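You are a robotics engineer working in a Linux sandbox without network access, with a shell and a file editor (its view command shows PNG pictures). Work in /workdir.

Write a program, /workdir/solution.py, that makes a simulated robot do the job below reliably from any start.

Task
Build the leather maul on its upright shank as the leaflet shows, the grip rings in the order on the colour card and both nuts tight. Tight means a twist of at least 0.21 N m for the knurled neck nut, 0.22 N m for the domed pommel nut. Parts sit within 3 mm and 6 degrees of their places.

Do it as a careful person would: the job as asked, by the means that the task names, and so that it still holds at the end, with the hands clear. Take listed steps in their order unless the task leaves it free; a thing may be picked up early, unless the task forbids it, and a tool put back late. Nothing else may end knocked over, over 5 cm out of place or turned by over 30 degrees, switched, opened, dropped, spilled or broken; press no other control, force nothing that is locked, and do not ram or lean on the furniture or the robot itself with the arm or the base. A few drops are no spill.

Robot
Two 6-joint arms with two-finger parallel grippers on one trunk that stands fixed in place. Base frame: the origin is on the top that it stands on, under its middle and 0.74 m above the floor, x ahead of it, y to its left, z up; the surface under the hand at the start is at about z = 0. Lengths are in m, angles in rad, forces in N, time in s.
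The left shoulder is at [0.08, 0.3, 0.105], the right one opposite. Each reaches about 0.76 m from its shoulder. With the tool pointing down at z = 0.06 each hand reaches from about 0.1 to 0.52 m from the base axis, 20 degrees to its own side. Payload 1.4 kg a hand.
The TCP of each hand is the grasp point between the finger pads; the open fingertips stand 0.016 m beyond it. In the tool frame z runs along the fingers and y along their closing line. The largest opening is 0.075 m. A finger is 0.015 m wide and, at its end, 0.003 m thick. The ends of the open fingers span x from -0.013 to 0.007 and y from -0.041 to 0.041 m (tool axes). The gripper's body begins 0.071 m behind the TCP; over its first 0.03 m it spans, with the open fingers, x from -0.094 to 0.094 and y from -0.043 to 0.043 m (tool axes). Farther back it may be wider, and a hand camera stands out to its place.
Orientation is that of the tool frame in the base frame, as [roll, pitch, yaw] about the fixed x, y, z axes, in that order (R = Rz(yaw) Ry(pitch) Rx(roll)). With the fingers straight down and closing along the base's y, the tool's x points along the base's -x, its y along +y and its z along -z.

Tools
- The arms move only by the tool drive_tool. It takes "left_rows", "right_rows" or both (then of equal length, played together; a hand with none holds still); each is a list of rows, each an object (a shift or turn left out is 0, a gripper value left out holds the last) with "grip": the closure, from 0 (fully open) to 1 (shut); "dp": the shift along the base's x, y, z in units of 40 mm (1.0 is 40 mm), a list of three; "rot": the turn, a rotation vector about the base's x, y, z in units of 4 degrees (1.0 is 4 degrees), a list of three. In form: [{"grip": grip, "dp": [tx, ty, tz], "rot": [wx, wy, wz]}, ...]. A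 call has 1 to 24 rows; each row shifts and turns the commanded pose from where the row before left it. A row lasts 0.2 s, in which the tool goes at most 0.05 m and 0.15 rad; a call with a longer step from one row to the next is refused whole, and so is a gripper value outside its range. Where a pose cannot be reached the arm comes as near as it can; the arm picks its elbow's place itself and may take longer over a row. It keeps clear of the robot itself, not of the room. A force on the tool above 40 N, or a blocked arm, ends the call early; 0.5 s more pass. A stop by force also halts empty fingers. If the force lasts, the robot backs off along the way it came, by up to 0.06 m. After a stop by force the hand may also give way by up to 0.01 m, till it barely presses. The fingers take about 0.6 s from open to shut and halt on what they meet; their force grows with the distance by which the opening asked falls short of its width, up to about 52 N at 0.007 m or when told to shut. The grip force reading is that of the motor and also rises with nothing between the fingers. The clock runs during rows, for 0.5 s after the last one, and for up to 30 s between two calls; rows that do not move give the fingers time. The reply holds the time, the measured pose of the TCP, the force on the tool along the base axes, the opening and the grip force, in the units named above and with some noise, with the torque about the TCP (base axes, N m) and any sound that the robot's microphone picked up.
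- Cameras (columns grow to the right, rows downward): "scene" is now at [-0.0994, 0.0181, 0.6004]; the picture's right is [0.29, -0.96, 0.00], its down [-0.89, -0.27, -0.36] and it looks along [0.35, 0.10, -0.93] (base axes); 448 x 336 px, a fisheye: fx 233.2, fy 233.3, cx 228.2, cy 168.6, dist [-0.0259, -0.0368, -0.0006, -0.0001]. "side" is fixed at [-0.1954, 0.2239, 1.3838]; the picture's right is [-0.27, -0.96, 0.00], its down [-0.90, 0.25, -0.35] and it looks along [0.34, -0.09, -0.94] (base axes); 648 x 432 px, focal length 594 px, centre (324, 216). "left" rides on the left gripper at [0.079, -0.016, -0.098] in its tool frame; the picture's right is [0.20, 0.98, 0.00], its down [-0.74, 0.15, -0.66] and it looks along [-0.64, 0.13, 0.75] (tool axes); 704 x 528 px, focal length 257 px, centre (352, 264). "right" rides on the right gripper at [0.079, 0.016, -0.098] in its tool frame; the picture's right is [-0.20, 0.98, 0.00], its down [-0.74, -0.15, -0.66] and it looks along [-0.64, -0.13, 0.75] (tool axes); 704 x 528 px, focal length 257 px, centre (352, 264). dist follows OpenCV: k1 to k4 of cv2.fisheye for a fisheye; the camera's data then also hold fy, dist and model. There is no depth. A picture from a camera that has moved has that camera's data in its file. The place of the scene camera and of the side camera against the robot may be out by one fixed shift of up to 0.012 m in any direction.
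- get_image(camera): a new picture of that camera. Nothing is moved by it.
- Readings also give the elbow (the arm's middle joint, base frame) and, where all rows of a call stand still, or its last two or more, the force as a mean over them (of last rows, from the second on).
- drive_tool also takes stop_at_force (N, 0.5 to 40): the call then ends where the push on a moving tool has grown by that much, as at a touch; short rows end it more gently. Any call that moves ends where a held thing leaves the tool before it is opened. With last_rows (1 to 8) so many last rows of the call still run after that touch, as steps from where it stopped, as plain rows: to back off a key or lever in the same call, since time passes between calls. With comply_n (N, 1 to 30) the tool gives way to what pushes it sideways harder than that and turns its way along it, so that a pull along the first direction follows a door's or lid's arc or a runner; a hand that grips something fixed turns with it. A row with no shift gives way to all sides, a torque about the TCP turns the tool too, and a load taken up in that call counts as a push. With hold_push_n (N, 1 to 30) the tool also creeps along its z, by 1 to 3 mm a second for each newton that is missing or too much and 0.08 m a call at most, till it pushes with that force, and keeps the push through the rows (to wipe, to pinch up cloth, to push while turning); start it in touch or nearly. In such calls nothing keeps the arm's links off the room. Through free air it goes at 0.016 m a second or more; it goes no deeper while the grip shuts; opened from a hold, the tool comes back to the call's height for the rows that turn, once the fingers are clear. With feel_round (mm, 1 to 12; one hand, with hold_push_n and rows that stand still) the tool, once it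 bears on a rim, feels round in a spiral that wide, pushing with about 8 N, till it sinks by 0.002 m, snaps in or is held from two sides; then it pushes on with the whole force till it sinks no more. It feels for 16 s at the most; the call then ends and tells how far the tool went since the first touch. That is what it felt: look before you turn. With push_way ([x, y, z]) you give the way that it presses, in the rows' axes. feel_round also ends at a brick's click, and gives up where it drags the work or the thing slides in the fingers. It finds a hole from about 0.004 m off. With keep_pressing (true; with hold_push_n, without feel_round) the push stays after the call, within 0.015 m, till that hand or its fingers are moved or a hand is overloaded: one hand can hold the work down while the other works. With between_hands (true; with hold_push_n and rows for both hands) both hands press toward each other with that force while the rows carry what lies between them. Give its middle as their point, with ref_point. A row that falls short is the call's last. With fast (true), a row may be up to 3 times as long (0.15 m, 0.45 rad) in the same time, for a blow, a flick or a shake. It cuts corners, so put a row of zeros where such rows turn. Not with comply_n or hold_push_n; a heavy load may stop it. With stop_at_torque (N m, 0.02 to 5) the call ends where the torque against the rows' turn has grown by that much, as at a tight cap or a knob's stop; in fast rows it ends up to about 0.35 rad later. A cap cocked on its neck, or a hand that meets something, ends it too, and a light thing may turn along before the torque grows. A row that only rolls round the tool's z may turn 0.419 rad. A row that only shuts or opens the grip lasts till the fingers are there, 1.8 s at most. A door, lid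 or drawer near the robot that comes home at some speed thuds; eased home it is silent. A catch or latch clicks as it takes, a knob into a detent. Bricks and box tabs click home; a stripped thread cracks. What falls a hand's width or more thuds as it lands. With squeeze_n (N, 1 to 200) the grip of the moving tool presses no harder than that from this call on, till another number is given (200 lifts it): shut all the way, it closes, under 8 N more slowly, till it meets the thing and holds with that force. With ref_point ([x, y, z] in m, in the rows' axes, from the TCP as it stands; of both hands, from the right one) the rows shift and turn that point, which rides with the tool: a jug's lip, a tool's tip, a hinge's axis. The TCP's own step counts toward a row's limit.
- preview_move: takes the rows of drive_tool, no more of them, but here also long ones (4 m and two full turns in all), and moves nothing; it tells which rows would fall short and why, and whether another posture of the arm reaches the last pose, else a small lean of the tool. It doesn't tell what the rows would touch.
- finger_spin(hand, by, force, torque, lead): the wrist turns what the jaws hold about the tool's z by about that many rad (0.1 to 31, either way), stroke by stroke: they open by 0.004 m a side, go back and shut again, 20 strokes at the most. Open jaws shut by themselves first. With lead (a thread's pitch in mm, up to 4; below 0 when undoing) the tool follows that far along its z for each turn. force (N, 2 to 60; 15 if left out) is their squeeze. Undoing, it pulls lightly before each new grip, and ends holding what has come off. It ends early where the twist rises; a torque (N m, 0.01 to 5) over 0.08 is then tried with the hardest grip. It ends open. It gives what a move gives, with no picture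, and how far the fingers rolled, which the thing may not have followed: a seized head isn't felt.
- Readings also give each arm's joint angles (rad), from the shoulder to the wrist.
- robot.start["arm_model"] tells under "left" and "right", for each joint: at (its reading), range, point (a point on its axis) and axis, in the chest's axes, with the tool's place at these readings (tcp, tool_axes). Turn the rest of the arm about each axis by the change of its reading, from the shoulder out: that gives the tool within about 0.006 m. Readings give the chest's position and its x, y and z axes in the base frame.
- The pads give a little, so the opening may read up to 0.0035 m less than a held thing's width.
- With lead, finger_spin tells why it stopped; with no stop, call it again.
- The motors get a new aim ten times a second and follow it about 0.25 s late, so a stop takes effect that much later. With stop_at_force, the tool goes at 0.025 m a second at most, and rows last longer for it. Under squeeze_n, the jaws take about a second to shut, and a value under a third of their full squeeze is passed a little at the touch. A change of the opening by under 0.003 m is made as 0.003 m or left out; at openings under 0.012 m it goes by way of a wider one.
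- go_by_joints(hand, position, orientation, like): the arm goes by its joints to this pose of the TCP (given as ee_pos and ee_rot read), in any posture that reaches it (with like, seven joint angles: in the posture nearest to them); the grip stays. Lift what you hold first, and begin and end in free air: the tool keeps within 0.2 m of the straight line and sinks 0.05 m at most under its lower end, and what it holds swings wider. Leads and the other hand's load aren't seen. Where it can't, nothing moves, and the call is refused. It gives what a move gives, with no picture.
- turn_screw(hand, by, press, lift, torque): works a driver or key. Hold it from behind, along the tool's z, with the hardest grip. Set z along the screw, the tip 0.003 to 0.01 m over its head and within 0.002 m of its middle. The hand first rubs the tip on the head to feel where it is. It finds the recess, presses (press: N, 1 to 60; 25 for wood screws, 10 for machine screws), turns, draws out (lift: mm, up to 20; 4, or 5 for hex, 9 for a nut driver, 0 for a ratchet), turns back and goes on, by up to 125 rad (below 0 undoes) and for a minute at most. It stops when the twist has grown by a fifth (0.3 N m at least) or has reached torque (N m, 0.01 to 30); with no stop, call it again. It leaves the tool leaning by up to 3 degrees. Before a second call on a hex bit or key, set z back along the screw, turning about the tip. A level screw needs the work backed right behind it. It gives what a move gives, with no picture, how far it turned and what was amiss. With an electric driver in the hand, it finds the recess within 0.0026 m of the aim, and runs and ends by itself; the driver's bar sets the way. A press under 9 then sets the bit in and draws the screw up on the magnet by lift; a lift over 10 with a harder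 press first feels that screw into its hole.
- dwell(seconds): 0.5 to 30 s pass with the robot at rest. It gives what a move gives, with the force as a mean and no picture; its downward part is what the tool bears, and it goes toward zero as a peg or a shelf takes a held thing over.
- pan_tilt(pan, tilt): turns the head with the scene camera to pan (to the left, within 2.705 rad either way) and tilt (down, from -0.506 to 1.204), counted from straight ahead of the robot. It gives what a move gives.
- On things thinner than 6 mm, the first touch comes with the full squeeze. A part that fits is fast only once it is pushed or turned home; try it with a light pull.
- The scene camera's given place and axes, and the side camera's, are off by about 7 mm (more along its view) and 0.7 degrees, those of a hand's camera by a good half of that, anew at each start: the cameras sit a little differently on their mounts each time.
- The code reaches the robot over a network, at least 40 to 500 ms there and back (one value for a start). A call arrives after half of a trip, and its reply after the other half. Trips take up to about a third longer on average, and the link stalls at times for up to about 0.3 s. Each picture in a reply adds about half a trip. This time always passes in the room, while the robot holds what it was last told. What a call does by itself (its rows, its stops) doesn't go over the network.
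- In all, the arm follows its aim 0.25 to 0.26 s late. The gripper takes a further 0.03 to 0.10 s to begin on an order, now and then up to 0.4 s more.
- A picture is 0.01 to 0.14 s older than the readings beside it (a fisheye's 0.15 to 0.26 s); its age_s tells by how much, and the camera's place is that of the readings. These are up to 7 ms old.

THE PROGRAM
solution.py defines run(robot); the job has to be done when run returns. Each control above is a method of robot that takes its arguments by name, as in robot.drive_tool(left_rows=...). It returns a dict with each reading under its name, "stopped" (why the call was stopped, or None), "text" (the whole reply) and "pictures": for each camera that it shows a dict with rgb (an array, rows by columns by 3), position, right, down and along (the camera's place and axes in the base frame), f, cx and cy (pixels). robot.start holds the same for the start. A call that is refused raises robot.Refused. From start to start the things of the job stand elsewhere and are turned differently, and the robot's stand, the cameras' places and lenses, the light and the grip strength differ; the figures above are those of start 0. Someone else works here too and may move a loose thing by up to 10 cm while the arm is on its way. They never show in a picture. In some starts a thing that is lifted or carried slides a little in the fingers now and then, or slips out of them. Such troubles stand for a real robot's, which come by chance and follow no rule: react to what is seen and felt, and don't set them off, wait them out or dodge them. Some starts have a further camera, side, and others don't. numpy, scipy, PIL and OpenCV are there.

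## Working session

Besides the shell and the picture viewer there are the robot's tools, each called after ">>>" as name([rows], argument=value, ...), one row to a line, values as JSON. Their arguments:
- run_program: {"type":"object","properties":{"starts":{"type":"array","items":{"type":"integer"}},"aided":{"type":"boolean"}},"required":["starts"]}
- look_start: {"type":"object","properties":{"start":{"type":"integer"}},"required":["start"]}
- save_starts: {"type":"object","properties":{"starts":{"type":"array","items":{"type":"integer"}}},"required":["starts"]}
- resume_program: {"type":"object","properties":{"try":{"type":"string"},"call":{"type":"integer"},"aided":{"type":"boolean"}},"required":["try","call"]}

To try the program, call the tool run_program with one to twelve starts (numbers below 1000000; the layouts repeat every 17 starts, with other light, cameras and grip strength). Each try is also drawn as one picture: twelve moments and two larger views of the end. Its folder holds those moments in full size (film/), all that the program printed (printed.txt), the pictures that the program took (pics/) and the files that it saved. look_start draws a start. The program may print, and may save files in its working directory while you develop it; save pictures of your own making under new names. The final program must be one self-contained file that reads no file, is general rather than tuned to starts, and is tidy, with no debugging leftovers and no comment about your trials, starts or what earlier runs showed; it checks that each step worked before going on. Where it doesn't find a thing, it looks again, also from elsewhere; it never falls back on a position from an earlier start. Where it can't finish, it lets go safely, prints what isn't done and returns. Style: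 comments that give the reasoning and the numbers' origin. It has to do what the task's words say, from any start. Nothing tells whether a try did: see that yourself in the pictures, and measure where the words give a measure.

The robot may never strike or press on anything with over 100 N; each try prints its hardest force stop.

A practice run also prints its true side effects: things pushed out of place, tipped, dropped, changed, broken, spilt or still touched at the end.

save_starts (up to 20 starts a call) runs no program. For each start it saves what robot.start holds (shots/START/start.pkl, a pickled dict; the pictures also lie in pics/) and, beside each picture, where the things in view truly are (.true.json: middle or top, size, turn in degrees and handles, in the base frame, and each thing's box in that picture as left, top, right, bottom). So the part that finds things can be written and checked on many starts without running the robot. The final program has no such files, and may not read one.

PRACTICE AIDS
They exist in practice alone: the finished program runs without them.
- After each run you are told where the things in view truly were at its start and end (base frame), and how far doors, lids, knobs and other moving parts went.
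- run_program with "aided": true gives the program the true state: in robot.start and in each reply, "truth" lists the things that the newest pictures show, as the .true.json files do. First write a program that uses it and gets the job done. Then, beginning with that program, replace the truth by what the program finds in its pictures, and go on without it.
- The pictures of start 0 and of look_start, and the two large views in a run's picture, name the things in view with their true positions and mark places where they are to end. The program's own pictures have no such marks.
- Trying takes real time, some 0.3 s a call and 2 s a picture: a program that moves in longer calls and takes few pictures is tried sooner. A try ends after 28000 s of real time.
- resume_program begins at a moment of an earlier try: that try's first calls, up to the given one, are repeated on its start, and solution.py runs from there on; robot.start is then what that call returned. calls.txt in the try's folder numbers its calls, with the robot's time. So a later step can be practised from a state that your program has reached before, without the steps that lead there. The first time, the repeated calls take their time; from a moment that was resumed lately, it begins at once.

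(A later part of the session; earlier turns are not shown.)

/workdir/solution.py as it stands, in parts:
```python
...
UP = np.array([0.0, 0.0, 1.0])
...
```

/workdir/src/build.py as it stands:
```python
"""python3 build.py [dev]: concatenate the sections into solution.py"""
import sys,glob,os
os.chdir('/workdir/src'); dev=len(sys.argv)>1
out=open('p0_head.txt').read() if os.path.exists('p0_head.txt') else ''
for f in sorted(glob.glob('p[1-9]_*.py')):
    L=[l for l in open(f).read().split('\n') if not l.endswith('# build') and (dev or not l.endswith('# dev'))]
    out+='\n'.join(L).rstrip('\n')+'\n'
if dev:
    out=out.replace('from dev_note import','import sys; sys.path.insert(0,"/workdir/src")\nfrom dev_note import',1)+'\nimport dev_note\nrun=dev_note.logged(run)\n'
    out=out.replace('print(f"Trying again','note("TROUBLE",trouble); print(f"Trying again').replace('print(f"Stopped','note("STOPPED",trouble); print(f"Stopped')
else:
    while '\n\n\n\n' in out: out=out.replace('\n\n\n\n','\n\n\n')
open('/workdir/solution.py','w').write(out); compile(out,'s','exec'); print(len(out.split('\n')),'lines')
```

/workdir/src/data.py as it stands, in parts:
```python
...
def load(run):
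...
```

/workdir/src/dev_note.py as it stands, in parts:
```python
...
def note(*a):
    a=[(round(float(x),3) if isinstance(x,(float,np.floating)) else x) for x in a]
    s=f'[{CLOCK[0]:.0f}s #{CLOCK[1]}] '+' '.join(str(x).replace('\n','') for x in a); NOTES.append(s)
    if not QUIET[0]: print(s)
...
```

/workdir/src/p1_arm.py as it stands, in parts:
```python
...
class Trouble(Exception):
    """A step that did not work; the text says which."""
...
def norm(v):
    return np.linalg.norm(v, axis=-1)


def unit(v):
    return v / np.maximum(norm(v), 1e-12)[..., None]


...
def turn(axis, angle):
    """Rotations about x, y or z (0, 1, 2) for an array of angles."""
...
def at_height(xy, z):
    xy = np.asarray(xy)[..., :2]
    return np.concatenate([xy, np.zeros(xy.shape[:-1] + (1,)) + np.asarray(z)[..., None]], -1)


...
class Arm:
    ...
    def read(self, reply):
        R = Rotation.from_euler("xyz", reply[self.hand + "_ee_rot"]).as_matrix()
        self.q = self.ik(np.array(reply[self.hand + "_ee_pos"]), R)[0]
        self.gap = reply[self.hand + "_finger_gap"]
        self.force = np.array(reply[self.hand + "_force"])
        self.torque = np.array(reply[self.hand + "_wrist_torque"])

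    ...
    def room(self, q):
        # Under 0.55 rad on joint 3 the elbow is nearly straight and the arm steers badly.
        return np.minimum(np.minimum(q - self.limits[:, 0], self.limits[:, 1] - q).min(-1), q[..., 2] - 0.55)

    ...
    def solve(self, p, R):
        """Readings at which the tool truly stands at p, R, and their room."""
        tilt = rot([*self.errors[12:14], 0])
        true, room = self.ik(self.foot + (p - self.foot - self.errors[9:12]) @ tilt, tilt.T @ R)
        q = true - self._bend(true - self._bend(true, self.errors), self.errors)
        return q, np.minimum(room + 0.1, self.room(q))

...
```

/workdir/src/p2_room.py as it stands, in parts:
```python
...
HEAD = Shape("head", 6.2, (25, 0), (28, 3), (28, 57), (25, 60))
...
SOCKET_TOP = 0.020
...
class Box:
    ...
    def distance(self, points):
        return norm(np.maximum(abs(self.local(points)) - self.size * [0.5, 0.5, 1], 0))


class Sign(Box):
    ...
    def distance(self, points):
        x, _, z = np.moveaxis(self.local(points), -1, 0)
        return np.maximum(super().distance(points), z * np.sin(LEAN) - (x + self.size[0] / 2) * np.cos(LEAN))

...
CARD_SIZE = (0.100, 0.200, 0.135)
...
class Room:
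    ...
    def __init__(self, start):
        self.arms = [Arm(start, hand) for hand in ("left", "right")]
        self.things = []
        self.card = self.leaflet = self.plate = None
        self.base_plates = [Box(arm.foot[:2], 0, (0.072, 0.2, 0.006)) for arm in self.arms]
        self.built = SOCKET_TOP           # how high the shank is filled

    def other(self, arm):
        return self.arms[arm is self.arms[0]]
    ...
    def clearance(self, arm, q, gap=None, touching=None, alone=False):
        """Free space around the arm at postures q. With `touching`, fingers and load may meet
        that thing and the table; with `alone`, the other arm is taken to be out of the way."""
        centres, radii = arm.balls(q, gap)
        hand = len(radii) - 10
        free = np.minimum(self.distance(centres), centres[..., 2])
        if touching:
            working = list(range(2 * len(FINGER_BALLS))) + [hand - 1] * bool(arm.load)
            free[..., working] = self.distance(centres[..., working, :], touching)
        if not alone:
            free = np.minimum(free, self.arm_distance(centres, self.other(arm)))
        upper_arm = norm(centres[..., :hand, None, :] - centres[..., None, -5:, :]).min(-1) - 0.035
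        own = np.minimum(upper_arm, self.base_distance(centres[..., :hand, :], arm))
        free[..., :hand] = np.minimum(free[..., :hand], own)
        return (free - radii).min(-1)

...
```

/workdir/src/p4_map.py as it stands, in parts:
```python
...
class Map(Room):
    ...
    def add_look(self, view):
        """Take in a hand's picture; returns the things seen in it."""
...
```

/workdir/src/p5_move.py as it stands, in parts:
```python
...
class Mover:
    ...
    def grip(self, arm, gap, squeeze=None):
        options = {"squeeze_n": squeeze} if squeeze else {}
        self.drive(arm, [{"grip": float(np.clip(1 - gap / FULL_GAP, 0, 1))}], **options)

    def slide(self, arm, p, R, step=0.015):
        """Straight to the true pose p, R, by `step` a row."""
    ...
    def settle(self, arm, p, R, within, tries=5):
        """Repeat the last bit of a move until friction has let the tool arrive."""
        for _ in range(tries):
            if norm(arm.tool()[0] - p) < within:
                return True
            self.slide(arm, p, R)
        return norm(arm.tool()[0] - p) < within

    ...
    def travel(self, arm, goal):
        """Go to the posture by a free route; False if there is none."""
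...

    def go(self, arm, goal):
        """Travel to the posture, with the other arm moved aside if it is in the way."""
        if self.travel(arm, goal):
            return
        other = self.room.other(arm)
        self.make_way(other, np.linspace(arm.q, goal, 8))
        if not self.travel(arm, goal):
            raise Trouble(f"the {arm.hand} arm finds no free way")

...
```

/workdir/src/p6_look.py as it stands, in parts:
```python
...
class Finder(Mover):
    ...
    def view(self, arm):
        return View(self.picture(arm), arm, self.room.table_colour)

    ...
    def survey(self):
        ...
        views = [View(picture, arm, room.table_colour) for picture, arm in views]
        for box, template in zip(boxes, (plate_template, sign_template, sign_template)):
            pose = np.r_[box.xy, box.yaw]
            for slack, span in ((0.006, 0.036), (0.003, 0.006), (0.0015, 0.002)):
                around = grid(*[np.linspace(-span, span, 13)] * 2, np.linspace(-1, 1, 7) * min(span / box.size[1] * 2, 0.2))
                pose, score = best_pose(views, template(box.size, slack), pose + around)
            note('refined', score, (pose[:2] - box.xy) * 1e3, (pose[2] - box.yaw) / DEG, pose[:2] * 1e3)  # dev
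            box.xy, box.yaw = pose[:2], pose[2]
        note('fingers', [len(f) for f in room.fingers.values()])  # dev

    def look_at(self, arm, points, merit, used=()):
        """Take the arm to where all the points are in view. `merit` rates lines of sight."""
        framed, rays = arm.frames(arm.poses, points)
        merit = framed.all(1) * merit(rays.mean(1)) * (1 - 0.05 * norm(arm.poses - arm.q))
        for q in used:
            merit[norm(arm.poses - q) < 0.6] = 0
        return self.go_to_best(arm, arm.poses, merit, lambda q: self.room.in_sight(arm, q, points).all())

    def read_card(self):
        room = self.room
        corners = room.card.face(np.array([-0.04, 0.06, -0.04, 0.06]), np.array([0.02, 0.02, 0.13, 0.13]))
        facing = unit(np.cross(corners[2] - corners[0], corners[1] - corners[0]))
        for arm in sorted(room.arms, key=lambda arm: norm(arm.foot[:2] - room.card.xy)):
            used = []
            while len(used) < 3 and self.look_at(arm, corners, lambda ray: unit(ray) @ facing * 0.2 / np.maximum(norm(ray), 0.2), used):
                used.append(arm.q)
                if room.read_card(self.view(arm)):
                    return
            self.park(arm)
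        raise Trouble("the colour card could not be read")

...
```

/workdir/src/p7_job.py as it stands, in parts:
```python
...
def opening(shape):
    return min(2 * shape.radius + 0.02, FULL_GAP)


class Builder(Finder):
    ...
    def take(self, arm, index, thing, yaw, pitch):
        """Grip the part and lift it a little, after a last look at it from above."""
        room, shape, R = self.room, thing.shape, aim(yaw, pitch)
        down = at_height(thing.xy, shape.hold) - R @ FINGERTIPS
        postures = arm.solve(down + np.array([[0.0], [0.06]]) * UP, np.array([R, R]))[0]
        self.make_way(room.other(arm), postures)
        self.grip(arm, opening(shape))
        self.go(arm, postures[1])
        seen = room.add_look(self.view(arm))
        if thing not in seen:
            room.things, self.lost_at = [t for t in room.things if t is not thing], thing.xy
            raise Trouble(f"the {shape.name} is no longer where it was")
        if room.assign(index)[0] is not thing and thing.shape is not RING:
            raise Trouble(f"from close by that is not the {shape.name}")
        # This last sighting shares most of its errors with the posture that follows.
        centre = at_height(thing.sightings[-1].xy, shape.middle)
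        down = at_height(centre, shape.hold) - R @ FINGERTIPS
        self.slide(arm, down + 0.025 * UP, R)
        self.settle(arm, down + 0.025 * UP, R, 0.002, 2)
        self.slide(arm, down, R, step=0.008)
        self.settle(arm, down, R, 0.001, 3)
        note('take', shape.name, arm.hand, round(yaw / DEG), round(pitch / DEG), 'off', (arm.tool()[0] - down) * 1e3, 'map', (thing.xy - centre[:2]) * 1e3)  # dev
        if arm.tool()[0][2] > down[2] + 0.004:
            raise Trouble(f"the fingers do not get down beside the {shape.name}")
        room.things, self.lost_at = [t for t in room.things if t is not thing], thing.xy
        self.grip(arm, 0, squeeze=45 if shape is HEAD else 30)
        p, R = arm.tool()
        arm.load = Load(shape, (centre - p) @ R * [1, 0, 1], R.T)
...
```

```bash
cd /workdir; cat runs/017_start0/notes.txt | cut -c1-260; echo; cat runs/017_start3/notes.txt | cut -c1-260; ls runs/017_start0 runs/017_start0/film; head -30 runs/017_start0/calls.txt | cut -c1-200
```

```text
[16s #9] fixtures [(np.float64(0.89), array([0.28, 0.07]), 0), (np.float64(0.72), array([0.47, 0.37]), -20), (np.float64(0.76), array([ 0.53, -0.26]), -4)]
[24s #11] scan left 9 of 15
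[28s #13] scan left 7 of 15
[34s #16] scan left 8 of 15
[41s #19] scan left 4 of 15
[44s #21] scan left 3 of 15
[52s #24] scan left 10 of 15
[57s #26] scan left 6 of 15
[70s #30] scan right 9 of 15
[74s #32] scan right 5 of 15
[81s #35] scan right 5 of 16
[88s #38] scan right 9 of 16
[92s #40] scan right 5 of 16
[96s #42] scan right 1 of 16
[104s #45] scan right 6 of 16
[109s #46] refined 0.409 [-8.   -9.67] -0.637 [272.    58.33]
[109s #46] Traceback (most recent call last): |   File "/workdir/src/dev_note.py", line 42, in run |     try: fn(L) |          ~~^^^ |   File "solution.py", line 1656, in run |     builder.build() |     ~~~~~~~~~~~~~^^ |   File "solution.py", line 1636, in bui

[16s #9] fixtures [(np.float64(0.91), array([0.35, 0.01]), 0), (np.float64(0.68), array([0.62, 0.18]), 4), (np.float64(0.64), array([ 0.62, -0.23]), 0)]
[27s #12] scan left 8 of 17
[37s #16] scan left 6 of 17
[43s #19] scan left 11 of 18
[48s #22] scan left 1 of 18
[57s #25] scan left 7 of 18
[62s #27] scan left 9 of 18
[67s #29] scan left 6 of 18
[77s #32] scan right 6 of 18
[83s #34] scan right 8 of 18
[88s #36] scan right 9 of 18
[92s #38] scan right 9 of 18
[99s #40] scan right 3 of 18
[105s #42] scan right 0 of 18
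[114s #45] scan right 7 of 18
[123s #47] refined 0.432 [-14.33  -0.67] 0.637 [337.67  11.33]
[123s #47] Traceback (most recent call last): |   File "/workdir/src/dev_note.py", line 42, in run |     try: fn(L) |          ~~^^^ |   File "solution.py", line 1656, in run |     builder.build() |     ~~~~~~~~~~~~~^^ |   File "solution.py", line 1636, in bui
runs/017_start0:
calls.txt
dumps.pkl
film
film.png
log.pkl
notes.txt
pics
printed.txt
solution.py

runs/017_start0/film:
00_0s.png
01_13s.png
02_16s.png
03_32s.png
04_38s.png
05_52s.png
06_60s.png
07_71s.png
08_78s.png
09_92s.png
10_103s.png
11_109s.png
1 1.1 s drive_tool
2 3.7 s drive_tool
3 6.4 s drive_tool
4 7.6 s drive_tool
5 10.1 s drive_tool
6 12.9 s drive_tool
7 14.5 s pan_tilt
8 16.0 s dwell
9 16.4 s get_image
10 23.7 s drive_tool
11 24.1 s get_image
12 28.2 s drive_tool
13 28.7 s get_image
14 31.5 s drive_tool
15 34.2 s drive_tool
16 34.6 s get_image
17 37.8 s drive_tool
18 41.0 s drive_tool
19 41.4 s get_image
20 44.4 s drive_tool
21 44.9 s get_image
22 48.1 s drive_tool
23 52.3 s drive_tool
24 52.7 s get_image
25 56.7 s drive_tool
26 57.1 s get_image
27 60.5 s drive_tool
28 65.8 s drive_tool
29 70.4 s drive_tool
30 70.9 s get_image
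```

View /workdir/runs/017_start0/film.png

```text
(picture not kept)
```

```bash
cd /workdir; cat runs/017_start0/printed.txt | tail -30; cat dev/pics.py dev/mont.py dev/show.py dev/stats.py; cat src/data.py
```

```text
Traceback (most recent call last):
  File "/workdir/src/dev_note.py", line 42, in run
    try: fn(L)
         ~~^^^
  File "solution.py", line 1656, in run
    builder.build()
    ~~~~~~~~~~~~~^^
  File "solution.py", line 1636, in build
    self.survey()
    ~~~~~~~~~~~^^
  File "solution.py", line 1196, in survey
    pose, score = best_pose(views, template(box.size, slack), pose + around)
                                   ~~~~~~~~^^^^^^^^^^^^^^^^^
  File "solution.py", line 648, in sign_template
    if size == CARD_SIZE:
       ^^^^^^^^^^^^^^^^^
ValueError: The truth value of an array with more than one element is ambiguous. Use a.any() or a.all()

end [109.1, 46] 15
import json,cv2,numpy as np,glob
from mont import *
def pic(run,name):
    d=glob.glob(f'/workdir/runs/{run}*')[0] if not str(run).startswith('/') else run
    c=json.load(open(f'{d}/pics/{name}.json'))
    c={k:(np.array(v) if isinstance(v,list) else v) for k,v in c.items()}
    c['rgb']=cv2.cvtColor(cv2.imread(f'{d}/pics/{name}.png'),cv2.COLOR_BGR2RGB)
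    return c
def proj(c,P):
    d=np.asarray(P)-c['position']; x,y,z=d@c['right'],d@c['down'],d@c['along']
    return np.stack([c['cx']+c['f']*x/z,c['cy']+c['f']*y/z],-1)
import pickle,os
def runlog(run):
    """list of pictures with the latest readings and truth"""
    d=sorted(glob.glob(f'/workdir/runs/{run}_*'))[0]; log=pickle.load(open(d+'/log.pkl','rb'))
    files=sorted([f for f in glob.glob(d+'/pics/*.png') if not os.path.basename(f).startswith('000')],key=lambda f:int(os.path.basename(f).split('_')[0]))
    files=files[len(files)-sum(len(r['pictures']) for n,kw,r in log[1:]):]
    out=[]; st=log[0][2]
    for n,kw,r in log[1:]:
        if 'left_ee_pos' in r: st=r
        for cam,p in r['pictures'].items():
            f=files.pop(0); assert cam in f
            p=dict(p,cam=cam,file=f,st=st,truth=r.get('truth')); out.append(p)
    return log,out
def rgb(p): return cv2.cvtColor(cv2.imread(p['file']),cv2.COLOR_BGR2RGB)
import pickle,sys,numpy as np,cv2
def load(s): return pickle.load(open(f'/workdir/shots/{s}/start.pkl','rb'))
def mont(ims,n):
    while len(ims)%n: ims.append(np.zeros_like(ims[0]))
    return np.vstack([np.hstack(ims[i:i+n]) for i in range(0,len(ims),n)])
def save(p,im): cv2.imwrite('/workdir/view/'+p,cv2.cvtColor(im,cv2.COLOR_RGB2BGR))
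if __name__=='__main__':
    save('side_a.png',mont([load(s)['pictures']['side']['rgb'] for s in range(9)],3))
    save('side_b.png',mont([load(s)['pictures']['side']['rgb'] for s in range(9,17)],3))
    save('scene_a.png',mont([load(s)['pictures']['scene']['rgb'] for s in range(16)],4))
from pics import *; import sys
log,P=runlog(sys.argv[1]); ims=[]
for a in sys.argv[2:]:
    a=[int(x) for x in a.split(',')]; p=P[a[0]]; im=rgb(p)
    if p['cam'] in('left','right'): im=im[::-1,::-1]
    im=(255*(im/255.)**.7).astype(np.uint8)
    if len(a)>1:
        x,y,w=a[1:]; im=im[max(0,y-w*3//8):y+w*3//8,max(0,x-w//2):x+w//2]
    im=cv2.resize(im,(560,420),interpolation=cv2.INTER_CUBIC); cv2.putText(im,f"{a[0]} {p['cam']} {p['st']['clock']}",(5,20),0,.6,(255,255,0),2); ims.append(im)
print(len(P)); save('a.png',mont(ims,min(len(ims),3 if len(ims)!=4 else 2)))
import json,glob,pickle,numpy as np,cv2
from mont import *
def truth(s):
    T={}
    for f in glob.glob(f'/workdir/shots/{s}/pics/*.true.json'):
        for t in json.load(open(f))['things']:
            T[(t['name'],tuple(t['centre']))]=t
    return list(T.values())
if __name__=='__main__':
  ims=[]
  for s in range(17):
    d=load(s); T=truth(s)
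    print(s,len(T),list(d['pictures']),'L',d['left_ee_pos'],d['left_ee_rot'],'R',d['right_ee_pos'],d['right_ee_rot'],d['head pan, tilt'],d['chest position'], d['arm_model']['left']['point'][0])
    im=np.full((400,480,3),255,np.uint8)
    P=lambda x,y:(int(240-y*400),int(340-x*400))
    for y in(.3,-.3): cv2.circle(im,P(.06,y),16,(0,0,0),-1)
    cv2.circle(im,P(0,0),3,(0,0,0),-1)
    for t in T:
        c=t['centre'];sz=t['size']
        if t['name'] in('colour card','leaflet'):
            a=np.radians(t['yaw']);u=np.array([np.cos(a),np.sin(a)]);v=np.array([-u[1],u[0]])
            pts=[P(*(np.array(c[:2])+i*u*sz[0]/2+j*v*sz[1]/2)) for i,j in((1,1),(1,-1),(-1,-1),(-1,1))]
            cv2.polylines(im,[np.array(pts)],True,(0,0,255),1)
            print('    ',t['name'],c,sz,t['yaw'])
        else:
            col={'maul head':(128,128,128),'wide brass washer':(200,200,0),'small brass washer':(255,150,0),'knurled neck nut':(0,0,255),'domed pommel nut':(255,0,255)}.get(t['name'],(150,70,30))
            cv2.circle(im,P(c[0],c[1]),int(sz[0]*200),col,-1)
    cv2.putText(im,str(s),(5,25),0,.8,(0,0,0));cv2.rectangle(im,(0,0),(479,399),(0,0,0))
    ims.append(im)
  save('lay.png',mont(ims,4))
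  import collections
  S=collections.defaultdict(set)
  for s in range(17):
    for t in truth(s): S[t['name']].add((tuple(t['size']),t['tilt']))
  print(S)
import sys,glob,pickle,time; sys.path[:0]=['/workdir/dev']
from p3_see import *
import pics
from mont import mont,save
np.set_printoptions(precision=2,suppress=True,linewidth=190)
RUNS=sorted(d.split('/')[-1] for d in glob.glob('/workdir/runs/016_*'))
SH={'maul head':HEAD,'wide brass washer':WIDE_WASHER,'leather grip ring':RING,'small brass washer':SMALL_WASHER,'knurled neck nut':NECK_NUT,'domed pommel nut':POMMEL,'maul shank':None}
import os
def load(run):
    d='/workdir/runs/'+run; log=pickle.load(open(d+'/log.pkl','rb'))
    files=sorted([f for f in glob.glob(d+'/pics/*.png') if not os.path.basename(f).startswith('000')],key=lambda f:int(os.path.basename(f).split('_')[0]))
    files=files[len(files)-sum(len(r['pictures']) for n,kw,r in log[1:]):]
    out=[]; st=log[0][2]; T={}
    for n,kw,r in log:
        for t in r.get('truth') or []: T.setdefault((t['name'],tuple(t['centre'])),t)
    for n,kw,r in log[1:]:
        if 'left_ee_pos' in r: st=r
        for cam,p in r['pictures'].items():
            f=files.pop(0); assert cam in f
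            out.append(dict(p,cam=cam,file=f,st=st,rgb=cv2.imread(f)[...,::-1].copy()))
    return log[0][2],out,list(T.values())
def bright(im): return (255*(im/255.)**.7).astype(np.uint8)
```

```bash
cd /workdir/src; export OMP_NUM_THREADS=1; cat > t14.py <<'E'
import pickle,sys,numpy as np
log=pickle.load(open('/workdir/runs/017_start0/log.pkl','rb'))
for i,(n,kw,r) in enumerate(log):
    T=[t for t in r.get('truth') or [] if t['name']=='leaflet']
    print(i,n,r.get('clock'),r.get('right_ee_pos'),r.get('right_ee_rot'),r.get('right_force'),[(t['centre'],t['yaw']) for t in T])
E
python3 t14.py
```

```text
0 start 0.0 [0.3993, -0.2966, 0.1159] [3.136, -0.029, 3.14] [0.3, 0.2, -0.5] [([0.521, -0.262, 0.133], -91.0)]
1 drive_tool 1.1 [0.3994, -0.2963, 0.1158] [3.136, -0.029, 3.14] [-0.5, 0.5, 0.2] [([0.521, -0.262, 0.133], -91.0)]
2 drive_tool 3.7 [0.3994, -0.2963, 0.1158] [3.136, -0.029, 3.141] [0.5, 0.2, -0.3] [([0.521, -0.262, 0.133], -91.0)]
3 drive_tool 6.4 [0.3994, -0.2963, 0.1158] [3.136, -0.029, 3.141] [0.1, 0.3, 0.6] [([0.521, -0.262, 0.133], -91.0)]
4 drive_tool 7.6 [0.3994, -0.2963, 0.1158] [3.136, -0.029, 3.141] [-0.1, 0.8, 0.5] [([0.521, -0.262, 0.133], -91.0)]
5 drive_tool 10.1 [0.4, -0.2975, 0.2663] [-3.141, 0.642, -3.138] [0.4, 0.4, -0.2] [([0.521, -0.262, 0.133], -91.0)]
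6 drive_tool 12.9 [0.2043, -0.3609, 0.2688] [-3.131, 0.78, 2.711] [-0.4, 0.3, 0.3] [([0.521, -0.262, 0.133], -91.0)]
7 pan_tilt 14.5 [0.2043, -0.3609, 0.2687] [-3.131, 0.778, 2.71] [-0.3, 0.1, 0.1] [([0.521, -0.262, 0.133], -91.0)]
8 dwell 16.0 [0.2043, -0.3609, 0.2687] [-3.131, 0.778, 2.71] [-0.6, -0.3, 0.8] [([0.521, -0.262, 0.133], -91.0)]
9 get_image None None None None [([0.521, -0.262, 0.133], -91.0)]
10 drive_tool 23.7 [0.2042, -0.3609, 0.2686] [-3.131, 0.778, 2.71] [0.1, 0.4, -0.9] []
11 get_image None None None None []
12 drive_tool 28.2 [0.2042, -0.3609, 0.2685] [-3.131, 0.778, 2.71] [-0.1, 0.2, 0.7] []
13 get_image None None None None []
14 drive_tool 31.5 [0.2042, -0.3608, 0.2684] [-3.131, 0.778, 2.71] [1.6, -0.5, 0.8] [([0.521, -0.262, 0.133], -91.0)]
15 drive_tool 34.2 [0.2042, -0.3608, 0.2684] [-3.131, 0.778, 2.71] [-0.4, 0.5, 0.0] [([0.521, -0.262, 0.133], -91.0)]
16 get_image None None None None [([0.521, -0.262, 0.133], -91.0)]
17 drive_tool 37.8 [0.204, -0.3612, 0.2683] [-3.133, 0.778, 2.709] [-0.5, -0.1, 0.2] [([0.521, -0.262, 0.133], -91.0)]
18 drive_tool 41.0 [0.204, -0.3612, 0.2683] [-3.133, 0.778, 2.709] [0.2, -0.1, -0.5] []
19 get_image None None None None []
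20 drive_tool 44.4 [0.2039, -0.3613, 0.2683] [-3.133, 0.777, 2.709] [0.8, 0.5, -0.3] []
21 get_image None None None None []
22 drive_tool 48.1 [0.204, -0.3614, 0.2684] [-3.133, 0.777, 2.709] [-0.9, 0.4, -0.5] []
23 drive_tool 52.3 [0.204, -0.3614, 0.2684] [-3.133, 0.777, 2.709] [-0.7, 0.8, -0.3] [([0.521, -0.262, 0.133], -91.0)]
24 get_image None None None None [([0.521, -0.262, 0.133], -91.0)]
25 drive_tool 56.7 [0.204, -0.3614, 0.2683] [-3.133, 0.777, 2.707] [-0.6, -0.2, 0.5] [([0.521, -0.262, 0.133], -91.0)]
26 get_image None None None None [([0.521, -0.262, 0.133], -91.0)]
27 drive_tool 60.5 [0.204, -0.3614, 0.2683] [-3.133, 0.777, 2.707] [-1.2, -0.4, 0.1] [([0.521, -0.262, 0.133], -91.0)]
28 drive_tool 65.8 [0.2039, -0.3614, 0.2683] [-3.133, 0.777, 2.707] [-0.2, -0.2, 0.3] [([0.521, -0.262, 0.133], -91.0)]
29 drive_tool 70.4 [0.211, -0.0626, 0.1729] [-3.131, 0.359, -2.519] [-0.3, -2.0, -1.1] [([0.521, -0.262, 0.133], -91.0)]
30 get_image None None None None [([0.521, -0.262, 0.133], -91.0)]
31 drive_tool 74.3 [0.3567, -0.012, 0.1536] [3.119, 0.669, -2.065] [-1.4, -0.2, 0.0] [([0.521, -0.262, 0.133], -91.0)]
32 get_image None None None None [([0.521, -0.262, 0.133], -91.0)]
33 drive_tool 78.5 [0.1451, 0.0218, 0.2] [3.046, 0.562, -1.417] [1.2, 0.9, 1.4] []
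34 drive_tool 80.6 [0.1257, 0.1263, 0.1562] [-3.1, 0.454, -1.148] [0.0, -0.2, -0.3] []
35 get_image None None None None []
36 drive_tool 84.6 [0.2236, -0.0112, 0.2314] [-3.0, 0.562, -1.426] [0.4, 0.1, 0.9] []
37 drive_tool 87.7 [0.2301, -0.2095, 0.1534] [3.135, 0.426, -1.836] [0.0, -0.6, 0.7] [([0.521, -0.262, 0.133], -91.0)]
38 get_image None None None None [([0.521, -0.262, 0.133], -91.0)]
39 drive_tool 92.1 [0.3451, -0.1987, 0.1502] [-3.14, 0.094, -2.667] [0.4, -0.8, 0.0] [([0.521, -0.262, 0.133], -91.0)]
40 get_image None None None None [([0.521, -0.262, 0.133], -91.0)]
41 drive_tool 95.8 [0.4393, -0.066, 0.112] [3.087, 0.18, 3.077] [0.7, -0.2, 0.1] [([0.522, -0.261, 0.133], -91.0)]
42 get_image None None None None [([0.522, -0.261, 0.133], -91.0)]
43 drive_tool 102.6 [0.2132, -0.4526, 0.157] [3.122, 0.213, -2.946] [1.1, -0.8, 0.4] [([0.527, -0.264, 0.133], -92.0)]
44 drive_tool 104.4 [0.2025, -0.4558, 0.155] [3.13, 0.216, -2.939] [0.7, -0.2, 0.3] [([0.527, -0.264, 0.133], -92.0)]
45 get_image None None None None [([0.527, -0.264, 0.133], -92.0)]
46 drive_tool 109.1 [0.2081, -0.3662, 0.284] [3.119, 0.861, 2.695] [-0.1, -0.7, 0.3] [([0.527, -0.264, 0.133], -92.0)]
```

```bash
cd /workdir/src; export OMP_NUM_THREADS=1; python3 - <<'E'
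import re
def sub(f,a,b):
    s=open(f).read(); assert s.count(a)==1,(f,a,s.count(a)); open(f,'w').write(s.replace(a,b))
sub('p3_see.py','if size == CARD_SIZE:','if size[1] == CARD_SIZE[1]:')
sub('p2_room.py','''        self.built = SOCKET_TOP           # how high the shank is filled
''','''        self.built = SOCKET_TOP           # how high the shank is filled
        self.sign_doubt = 0.03            # the head's camera places card and leaflet to about this
''')
sub('p2_room.py','''        free = np.minimum(self.distance(centres), centres[..., 2])
        if touching:''','''        free = np.minimum(self.distance(centres), centres[..., 2])
        for sign in filter(None, (self.card, self.leaflet)):
            free = np.minimum(free, sign.distance(centres) - self.sign_doubt)
        if touching:''')
sub('p6_look.py','''        note('fingers',''','''        room.sign_doubt = 0.004
        note('fingers',''')
E
cat > sub.py <<'E'
def sub(f,a,b,n=1):
    f='/workdir/src/'+f; s=open(f).read(); assert s.count(a)==n,(f,a,s.count(a)); open(f,'w').write(s.replace(a,b))
E
python3 build.py dev
```

```text
1668 lines
```

>>> run_program(starts=[3], aided=true)

```text
start 3: the program ran to its end; ended at 286 s after 136 calls; force stops 0; side effects: none; picture: runs/018_start3/film.png
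truly, at the start (base frame, m): maul head middle [0.437, 0.109, 0.03], turned -86.0 degrees; wide brass washer middle [0.434, 0.273, 0.004], turned 121.0 degrees; leather grip ring middle [0.345, -0.192, 0.005], turned -80.0 degrees; leather grip ring middle [0.219, 0.285, 0.005], turned -69.0 degrees; leather grip ring middle [0.336, -0.126, 0.005], turned -22.0 degrees; leather grip ring middle [0.229, -0.048, 0.005], turned -139.0 degrees; leather grip ring middle [0.331, 0.337, 0.005], turned 38.0 degrees; leather grip ring middle [0.101, -0.133, 0.005], turned -145.0 degrees; leather grip ring middle [0.496, 0.04, 0.005], turned 71.0 degrees; leather grip ring middle [0.418, -0.286, 0.005], turned -34.0 degrees; leather grip ring middle [0.196, 0.063, 0.005], turned 82.0 degrees; small brass washer middle [0.241, 0.007, 0.004], turned 3.0 degrees; knurled neck nut middle [0.164, -0.143, 0.007], turned -163.0 degrees; domed pommel nut middle [0.439, -0.199, 0.011], turned 19.0 degrees; leaflet middle [0.599, -0.24, 0.133], turned -90.0 degrees; colour card middle [0.603, 0.175, 0.068], turned -85.0 degrees
truly, at the end (base frame, m): maul head middle [0.437, 0.109, 0.03], turned -86.0 degrees; wide brass washer middle [0.434, 0.273, 0.004], turned 121.0 degrees; leather grip ring middle [0.345, -0.192, 0.005], turned -80.0 degrees; leather grip ring middle [0.219, 0.285, 0.005], turned -69.0 degrees; leather grip ring middle [0.336, -0.126, 0.005], turned -22.0 degrees; leather grip ring middle [0.229, -0.048, 0.005], turned -139.0 degrees; leather grip ring middle [0.331, 0.337, 0.005], turned 38.0 degrees; leather grip ring middle [0.101, -0.133, 0.005], turned -145.0 degrees; leather grip ring middle [0.496, 0.04, 0.005], turned 71.0 degrees; leather grip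 ring middle [0.418, -0.286, 0.005], turned -34.0 degrees; leather grip ring middle [0.196, 0.063, 0.005], turned 82.0 degrees; small brass washer middle [0.241, 0.007, 0.004], turned 3.0 degrees; knurled neck nut middle [0.164, -0.143, 0.007], turned -163.0 degrees; domed pommel nut middle [0.439, -0.199, 0.011], turned 19.0 degrees; maul shank middle [0.33, 0.01, 0.11], turned -90.0 degrees
Trying again: the head is no longer where it was.
Trying again: the head is no longer where it was.
Trying again: the head is no longer where it was.
Trying again: the head is no longer where it was.
Trying again: the head is no longer where it was.
Trying again: the head is no longer where it was.
Trying again: the head is no longer where it was.
Trying again: the head is no longer where it was.
Trying again: the head is no longer where it was.
Trying again: the head is no longer where it was.
Stopped: the head could not be put on. Not done: head, wide washer, neck nut, ring, ring, ring, ring, ring, ring, ring, ring, ring, small washer, pommel nut.
end [285.9, 136] 44
```

```bash
cd /workdir/dev; export OMP_NUM_THREADS=1; cut -c1-220 ../runs/018_start3/notes.txt | sed -n 15,45p; python3 show.py 018 15 16 17 18
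```

```text
[108s #46] scan right 2 of 17
[114s #47] refined 0.446 [-14.67  -2.  ] -0.637 [337.33  10.  ]
[114s #47] refined 0.43 [-13.     1.67] -2.292 [609.   177.67]
[114s #47] refined 0.327 [-17.    -5.67] 0.182 [ 605.   -237.67]
[114s #47] fingers [2, 2]
[120s #49] card 0.817 0.019 [[-0.82 -1.27 -1.46] [-0.12 -0.34 -0.75] [-1.62 -0.43 -0.32] [-0.78 -1.22 -1.4 ] [-0.04 -0.92 -1.48] [-0.77 -1.2  -1.39] [-1.59 -0.43 -0.31] [-0.1  -0.31 -0.73] [-1.41 -1.43 -1.4 ]]
[120s #49] assign [0. 2. 3. 1. 3. 2. 2. 5. 3. 2. 1. 2. 1. 1.]
[120s #49] plan 0 head [0.44 0.11] 1.0 left
[124s #52] TROUBLE the head is no longer where it was
[128s #54] assign [25.  2.  3.  1.  3.  2.  2.  5.  3.  2.  1.  2.  1.  1.]
[131s #56] scan left 5 of 16
[131s #56] assign [25.  2.  3.  2.  3.  1.  2.  5.  3.  1.  1.  2.  1.  1.]
[136s #58] scan left 4 of 17
[136s #58] assign [0. 1. 3. 2. 3. 1. 2. 3. 3. 1. 1. 2. 1. 1.]
[136s #58] plan 0 head [0.44 0.11] 1.0 left
[141s #61] TROUBLE the head is no longer where it was
[144s #63] assign [25.  1.  3.  2.  3.  1.  2.  3.  3.  1.  1.  2.  1.  1.]
[148s #65] scan left 5 of 16
[148s #65] assign [25.  1.  3.  2.  4.  1.  2.  3.  3.  1.  1.  2.  1.  1.]
[153s #67] scan left 4 of 17
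[153s #67] assign [0. 2. 3. 2. 4. 1. 2. 4. 3. 1. 1. 2. 1. 1.]
[153s #67] plan 0 head [0.44 0.11] 1.0 left
[158s #70] TROUBLE the head is no longer where it was
[161s #72] assign [25.  2.  3.  2.  4.  1.  2.  4.  3.  1.  1.  2.  1.  1.]
[165s #74] scan left 6 of 16
[165s #74] assign [25.  2.  3.  2.  4.  2.  2.  4.  3.  1.  1.  2.  1.  1.]
[170s #76] scan left 4 of 17
[170s #76] assign [0. 1. 3. 2. 4. 2. 2. 4. 3. 1. 1. 2. 1. 1.]
[170s #76] plan 0 head [0.44 0.11] 1.0 left
[175s #79] TROUBLE the head is no longer where it was
[178s #81] assign [25.  1.  3.  2.  4.  2.  2.  4.  3.  1.  1.  2.  1.  1.]
44
```

View /workdir/view/a.png

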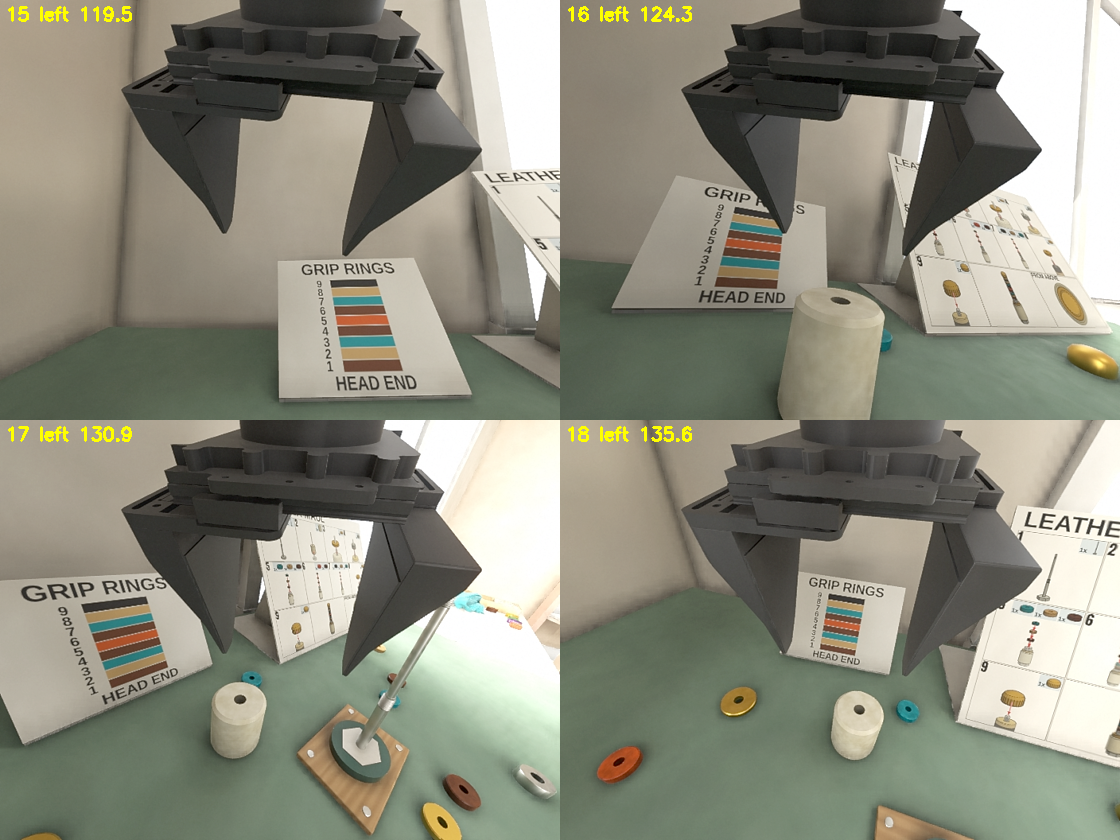

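```bash
cd /workdir/src; export OMP_NUM_THREADS=1; python3 - <<'E'
from sub import sub
sub('p7_job.py','''        self.grip(arm, opening(shape))
        self.go(arm, postures[1])
        seen = room.add_look(self.view(arm))
        if thing not in seen:
            room.things, self.lost_at = [t for t in room.things if t is not thing], thing.xy
            raise Trouble(f"the {shape.name} is no longer where it was")
''','''        self.grip(arm, opening(shape))
        # The tall head fits into the picture only from farther off.
        if shape is not HEAD:
            self.go(arm, postures[1])
        if not (shape is not HEAD and thing in room.add_look(self.view(arm)) or self.inspect(arm, thing)):
            room.things, self.lost_at = [t for t in room.things if t is not thing], thing.xy
            raise Trouble(f"the {shape.name} is no longer where it was")
''')
sub('p7_job.py','''        self.slide(arm, down + 0.025 * UP, R)
        self.settle(arm, down + 0.025 * UP, R, 0.002, 2)
''','''        self.go(arm, arm.solve(down + 0.06 * UP, R)[0], within=0.1)
        self.slide(arm, down + 0.025 * UP, R)
        self.settle(arm, down + 0.025 * UP, R, 0.002, 2)
''')
sub('p5_move.py','''    def go(self, arm, goal):
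        """Travel to the posture, with the other arm moved aside if it is in the way."""
        if self.travel(arm, goal):
''','''    def go(self, arm, goal, within=0.0):
        """Travel to the posture, with the other arm moved aside if it is in the way."""
        if norm(arm.q - goal) < within or self.travel(arm, goal):
''')
sub('p6_look.py','''    def read_card(self):
''','''    def inspect(self, arm, thing):
        """Whether the part shows at its place from a good viewpoint."""
        middle = at_height(thing.xy, thing.shape.middle)
        points = middle + 0.8 * thing.shape.bulk * np.vstack([UP, turn(2, np.arange(4) * np.pi / 2)[:, 0]])

        def merit(ray):
            return np.exp(-((norm(ray) - 0.2) / 0.1) ** 2) * np.clip(-unit(ray)[:, 2] - 0.5, 0, 0.3)

        return self.look_at(arm, points, merit) and thing in self.room.add_look(self.view(arm))

    def read_card(self):
''')
E
python3 build.py dev
```

```text
1680 lines
```

>>> run_program(starts=[3], aided=true)

```text
start 3: the program ran to its end; ended at 391 s after 163 calls; force stops 0; side effects: none; picture: runs/019_start3/film.png
truly, at the start (base frame, m): maul head middle [0.437, 0.109, 0.03], turned -86.0 degrees; wide brass washer middle [0.434, 0.273, 0.004], turned 121.0 degrees; leather grip ring middle [0.345, -0.192, 0.005], turned -80.0 degrees; leather grip ring middle [0.219, 0.285, 0.005], turned -69.0 degrees; leather grip ring middle [0.336, -0.126, 0.005], turned -22.0 degrees; leather grip ring middle [0.229, -0.048, 0.005], turned -139.0 degrees; leather grip ring middle [0.331, 0.337, 0.005], turned 38.0 degrees; leather grip ring middle [0.101, -0.133, 0.005], turned -145.0 degrees; leather grip ring middle [0.496, 0.04, 0.005], turned 71.0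 degrees; leather grip ring middle [0.418, -0.286, 0.005], turned -34.0 degrees; leather grip ring middle [0.196, 0.063, 0.005], turned 82.0 degrees; small brass washer middle [0.241, 0.007, 0.004], turned 3.0 degrees; knurled neck nut middle [0.164, -0.143, 0.007], turned -163.0 degrees; domed pommel nut middle [0.439, -0.199, 0.011], turned 19.0 degrees; leaflet middle [0.599, -0.24, 0.133], turned -90.0 degrees; colour card middle [0.603, 0.175, 0.068], turned -85.0 degrees
truly, at the end (base frame, m): maul head middle [0.437, 0.109, 0.03], turned -86.0 degrees; wide brass washer middle [0.434, 0.273, 0.004], turned 121.0 degrees; leather grip ring middle [0.345, -0.192, 0.005], turned -80.0 degrees; leather grip ring middle [0.219, 0.285, 0.005], turned -69.0 degrees; leather grip ring middle [0.336, -0.126, 0.005], turned -22.0 degrees; leather grip ring middle [0.229, -0.048, 0.005], turned -139.0 degrees; leather grip ring middle [0.331, 0.337, 0.005], turned 38.0 degrees; leather grip ring middle [0.101, -0.133, 0.005], turned -145.0 degrees; leather grip ring middle [0.496, 0.04, 0.005], turned 71.0 degrees; leather grip ring middle [0.418, -0.286, 0.005], turned -34.0 degrees; leather grip ring middle [0.196, 0.063, 0.005], turned 82.0 degrees; small brass washer middle [0.241, 0.007, 0.004], turned 3.0 degrees; knurled neck nut middle [0.164, -0.143, 0.007], turned -163.0 degrees; domed pommel nut middle [0.439, -0.199, 0.011], turned 19.0 degrees; maul shank middle [0.337, 0.002, 0.112], turned -90.0 degrees
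Trying again: the head is no longer where it was.
Trying again: the head is no longer where it was.
Trying again: the head is no longer where it was.
Trying again: the head is no longer where it was.
Trying again: the head is no longer where it was.
Trying again: the head is no longer where it was.
Trying again: the head is no longer where it was.
Trying again: the head is no longer where it was.
Trying again: the head is no longer where it was.
Trying again: the head is no longer where it was.
Stopped: the head could not be put on. Not done: head, wide washer, neck nut, ring, ring, ring, ring, ring, ring, ring, ring, ring, small washer, pommel nut.
end [391.0, 163] 44
```

```bash
cd /workdir/dev; export OMP_NUM_THREADS=1; cut -c1-220 ../runs/019_start3/notes.txt | sed -n 20,32p; python3 show.py 019 16 17 18 19; python3 - <<'E'
import pickle
log=pickle.load(open('/workdir/runs/019_start3/log.pkl','rb'))
last=None
for i,(n,kw,r) in enumerate(log):
    T=[(t['centre'],t['tilt']) for t in r.get('truth') or [] if 'shank' in t['name']]
    if T and T!=last: print(i,n,r.get('clock'),r.get('left_ee_pos'),r.get('left_ee_rot'),T); last=T
E
```

```text
[125s #49] card 0.8 0.025 [[-0.83 -1.29 -1.49] [-0.13 -0.35 -0.76] [-1.65 -0.45 -0.33] [-0.79 -1.24 -1.42] [-0.04 -0.93 -1.49] [-0.79 -1.22 -1.4 ] [-1.6  -0.43 -0.32] [-0.1  -0.32 -0.73] [-1.45 -1.46 -1.42]]
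[125s #49] assign [0. 2. 2. 2. 3. 2. 2. 3. 1. 2. 0. 2. 1. 1.]
[125s #49] plan 0 head [0.45 0.11] 1.0 left
[127s #50] TROUBLE the head is no longer where it was
[129s #52] assign [25.  2.  2.  2.  3.  2.  2.  3.  1.  2.  0.  2.  1.  1.]
[142s #56] scan right 4 of 16
[142s #56] assign [25.  2.  2.  2.  3.  2.  2.  2.  1.  2.  0.  2.  1.  1.]
[155s #60] scan right 0 of 16
[155s #60] assign [25.  2.  2.  2.  3.  2.  2.  2.  1.  2.  0.  2.  1.  1.]
[172s #66] scan left 3 of 18
[172s #66] assign [0. 2. 2. 2. 3. 2. 2. 2. 1. 2. 0. 2. 1. 1.]
[172s #66] plan 0 head [0.44 0.11] 1.0 left
[174s #67] TROUBLE the head is no longer where it was
44
3 drive_tool 6.4 [0.2, 0.3652, 0.2713] [3.123, 0.777, -2.718] [([0.33, 0.01, 0.11], 0)]
11 drive_tool 27.1 [0.2707, -0.0482, 0.1155] [3.138, 0.302, 2.084] [([0.336, 0.003, 0.112], 6)]
45 drive_tool 112.1 [0.1912, 0.3732, 0.2846] [3.105, 0.853, -2.725] [([0.337, 0.002, 0.112], 6)]
```

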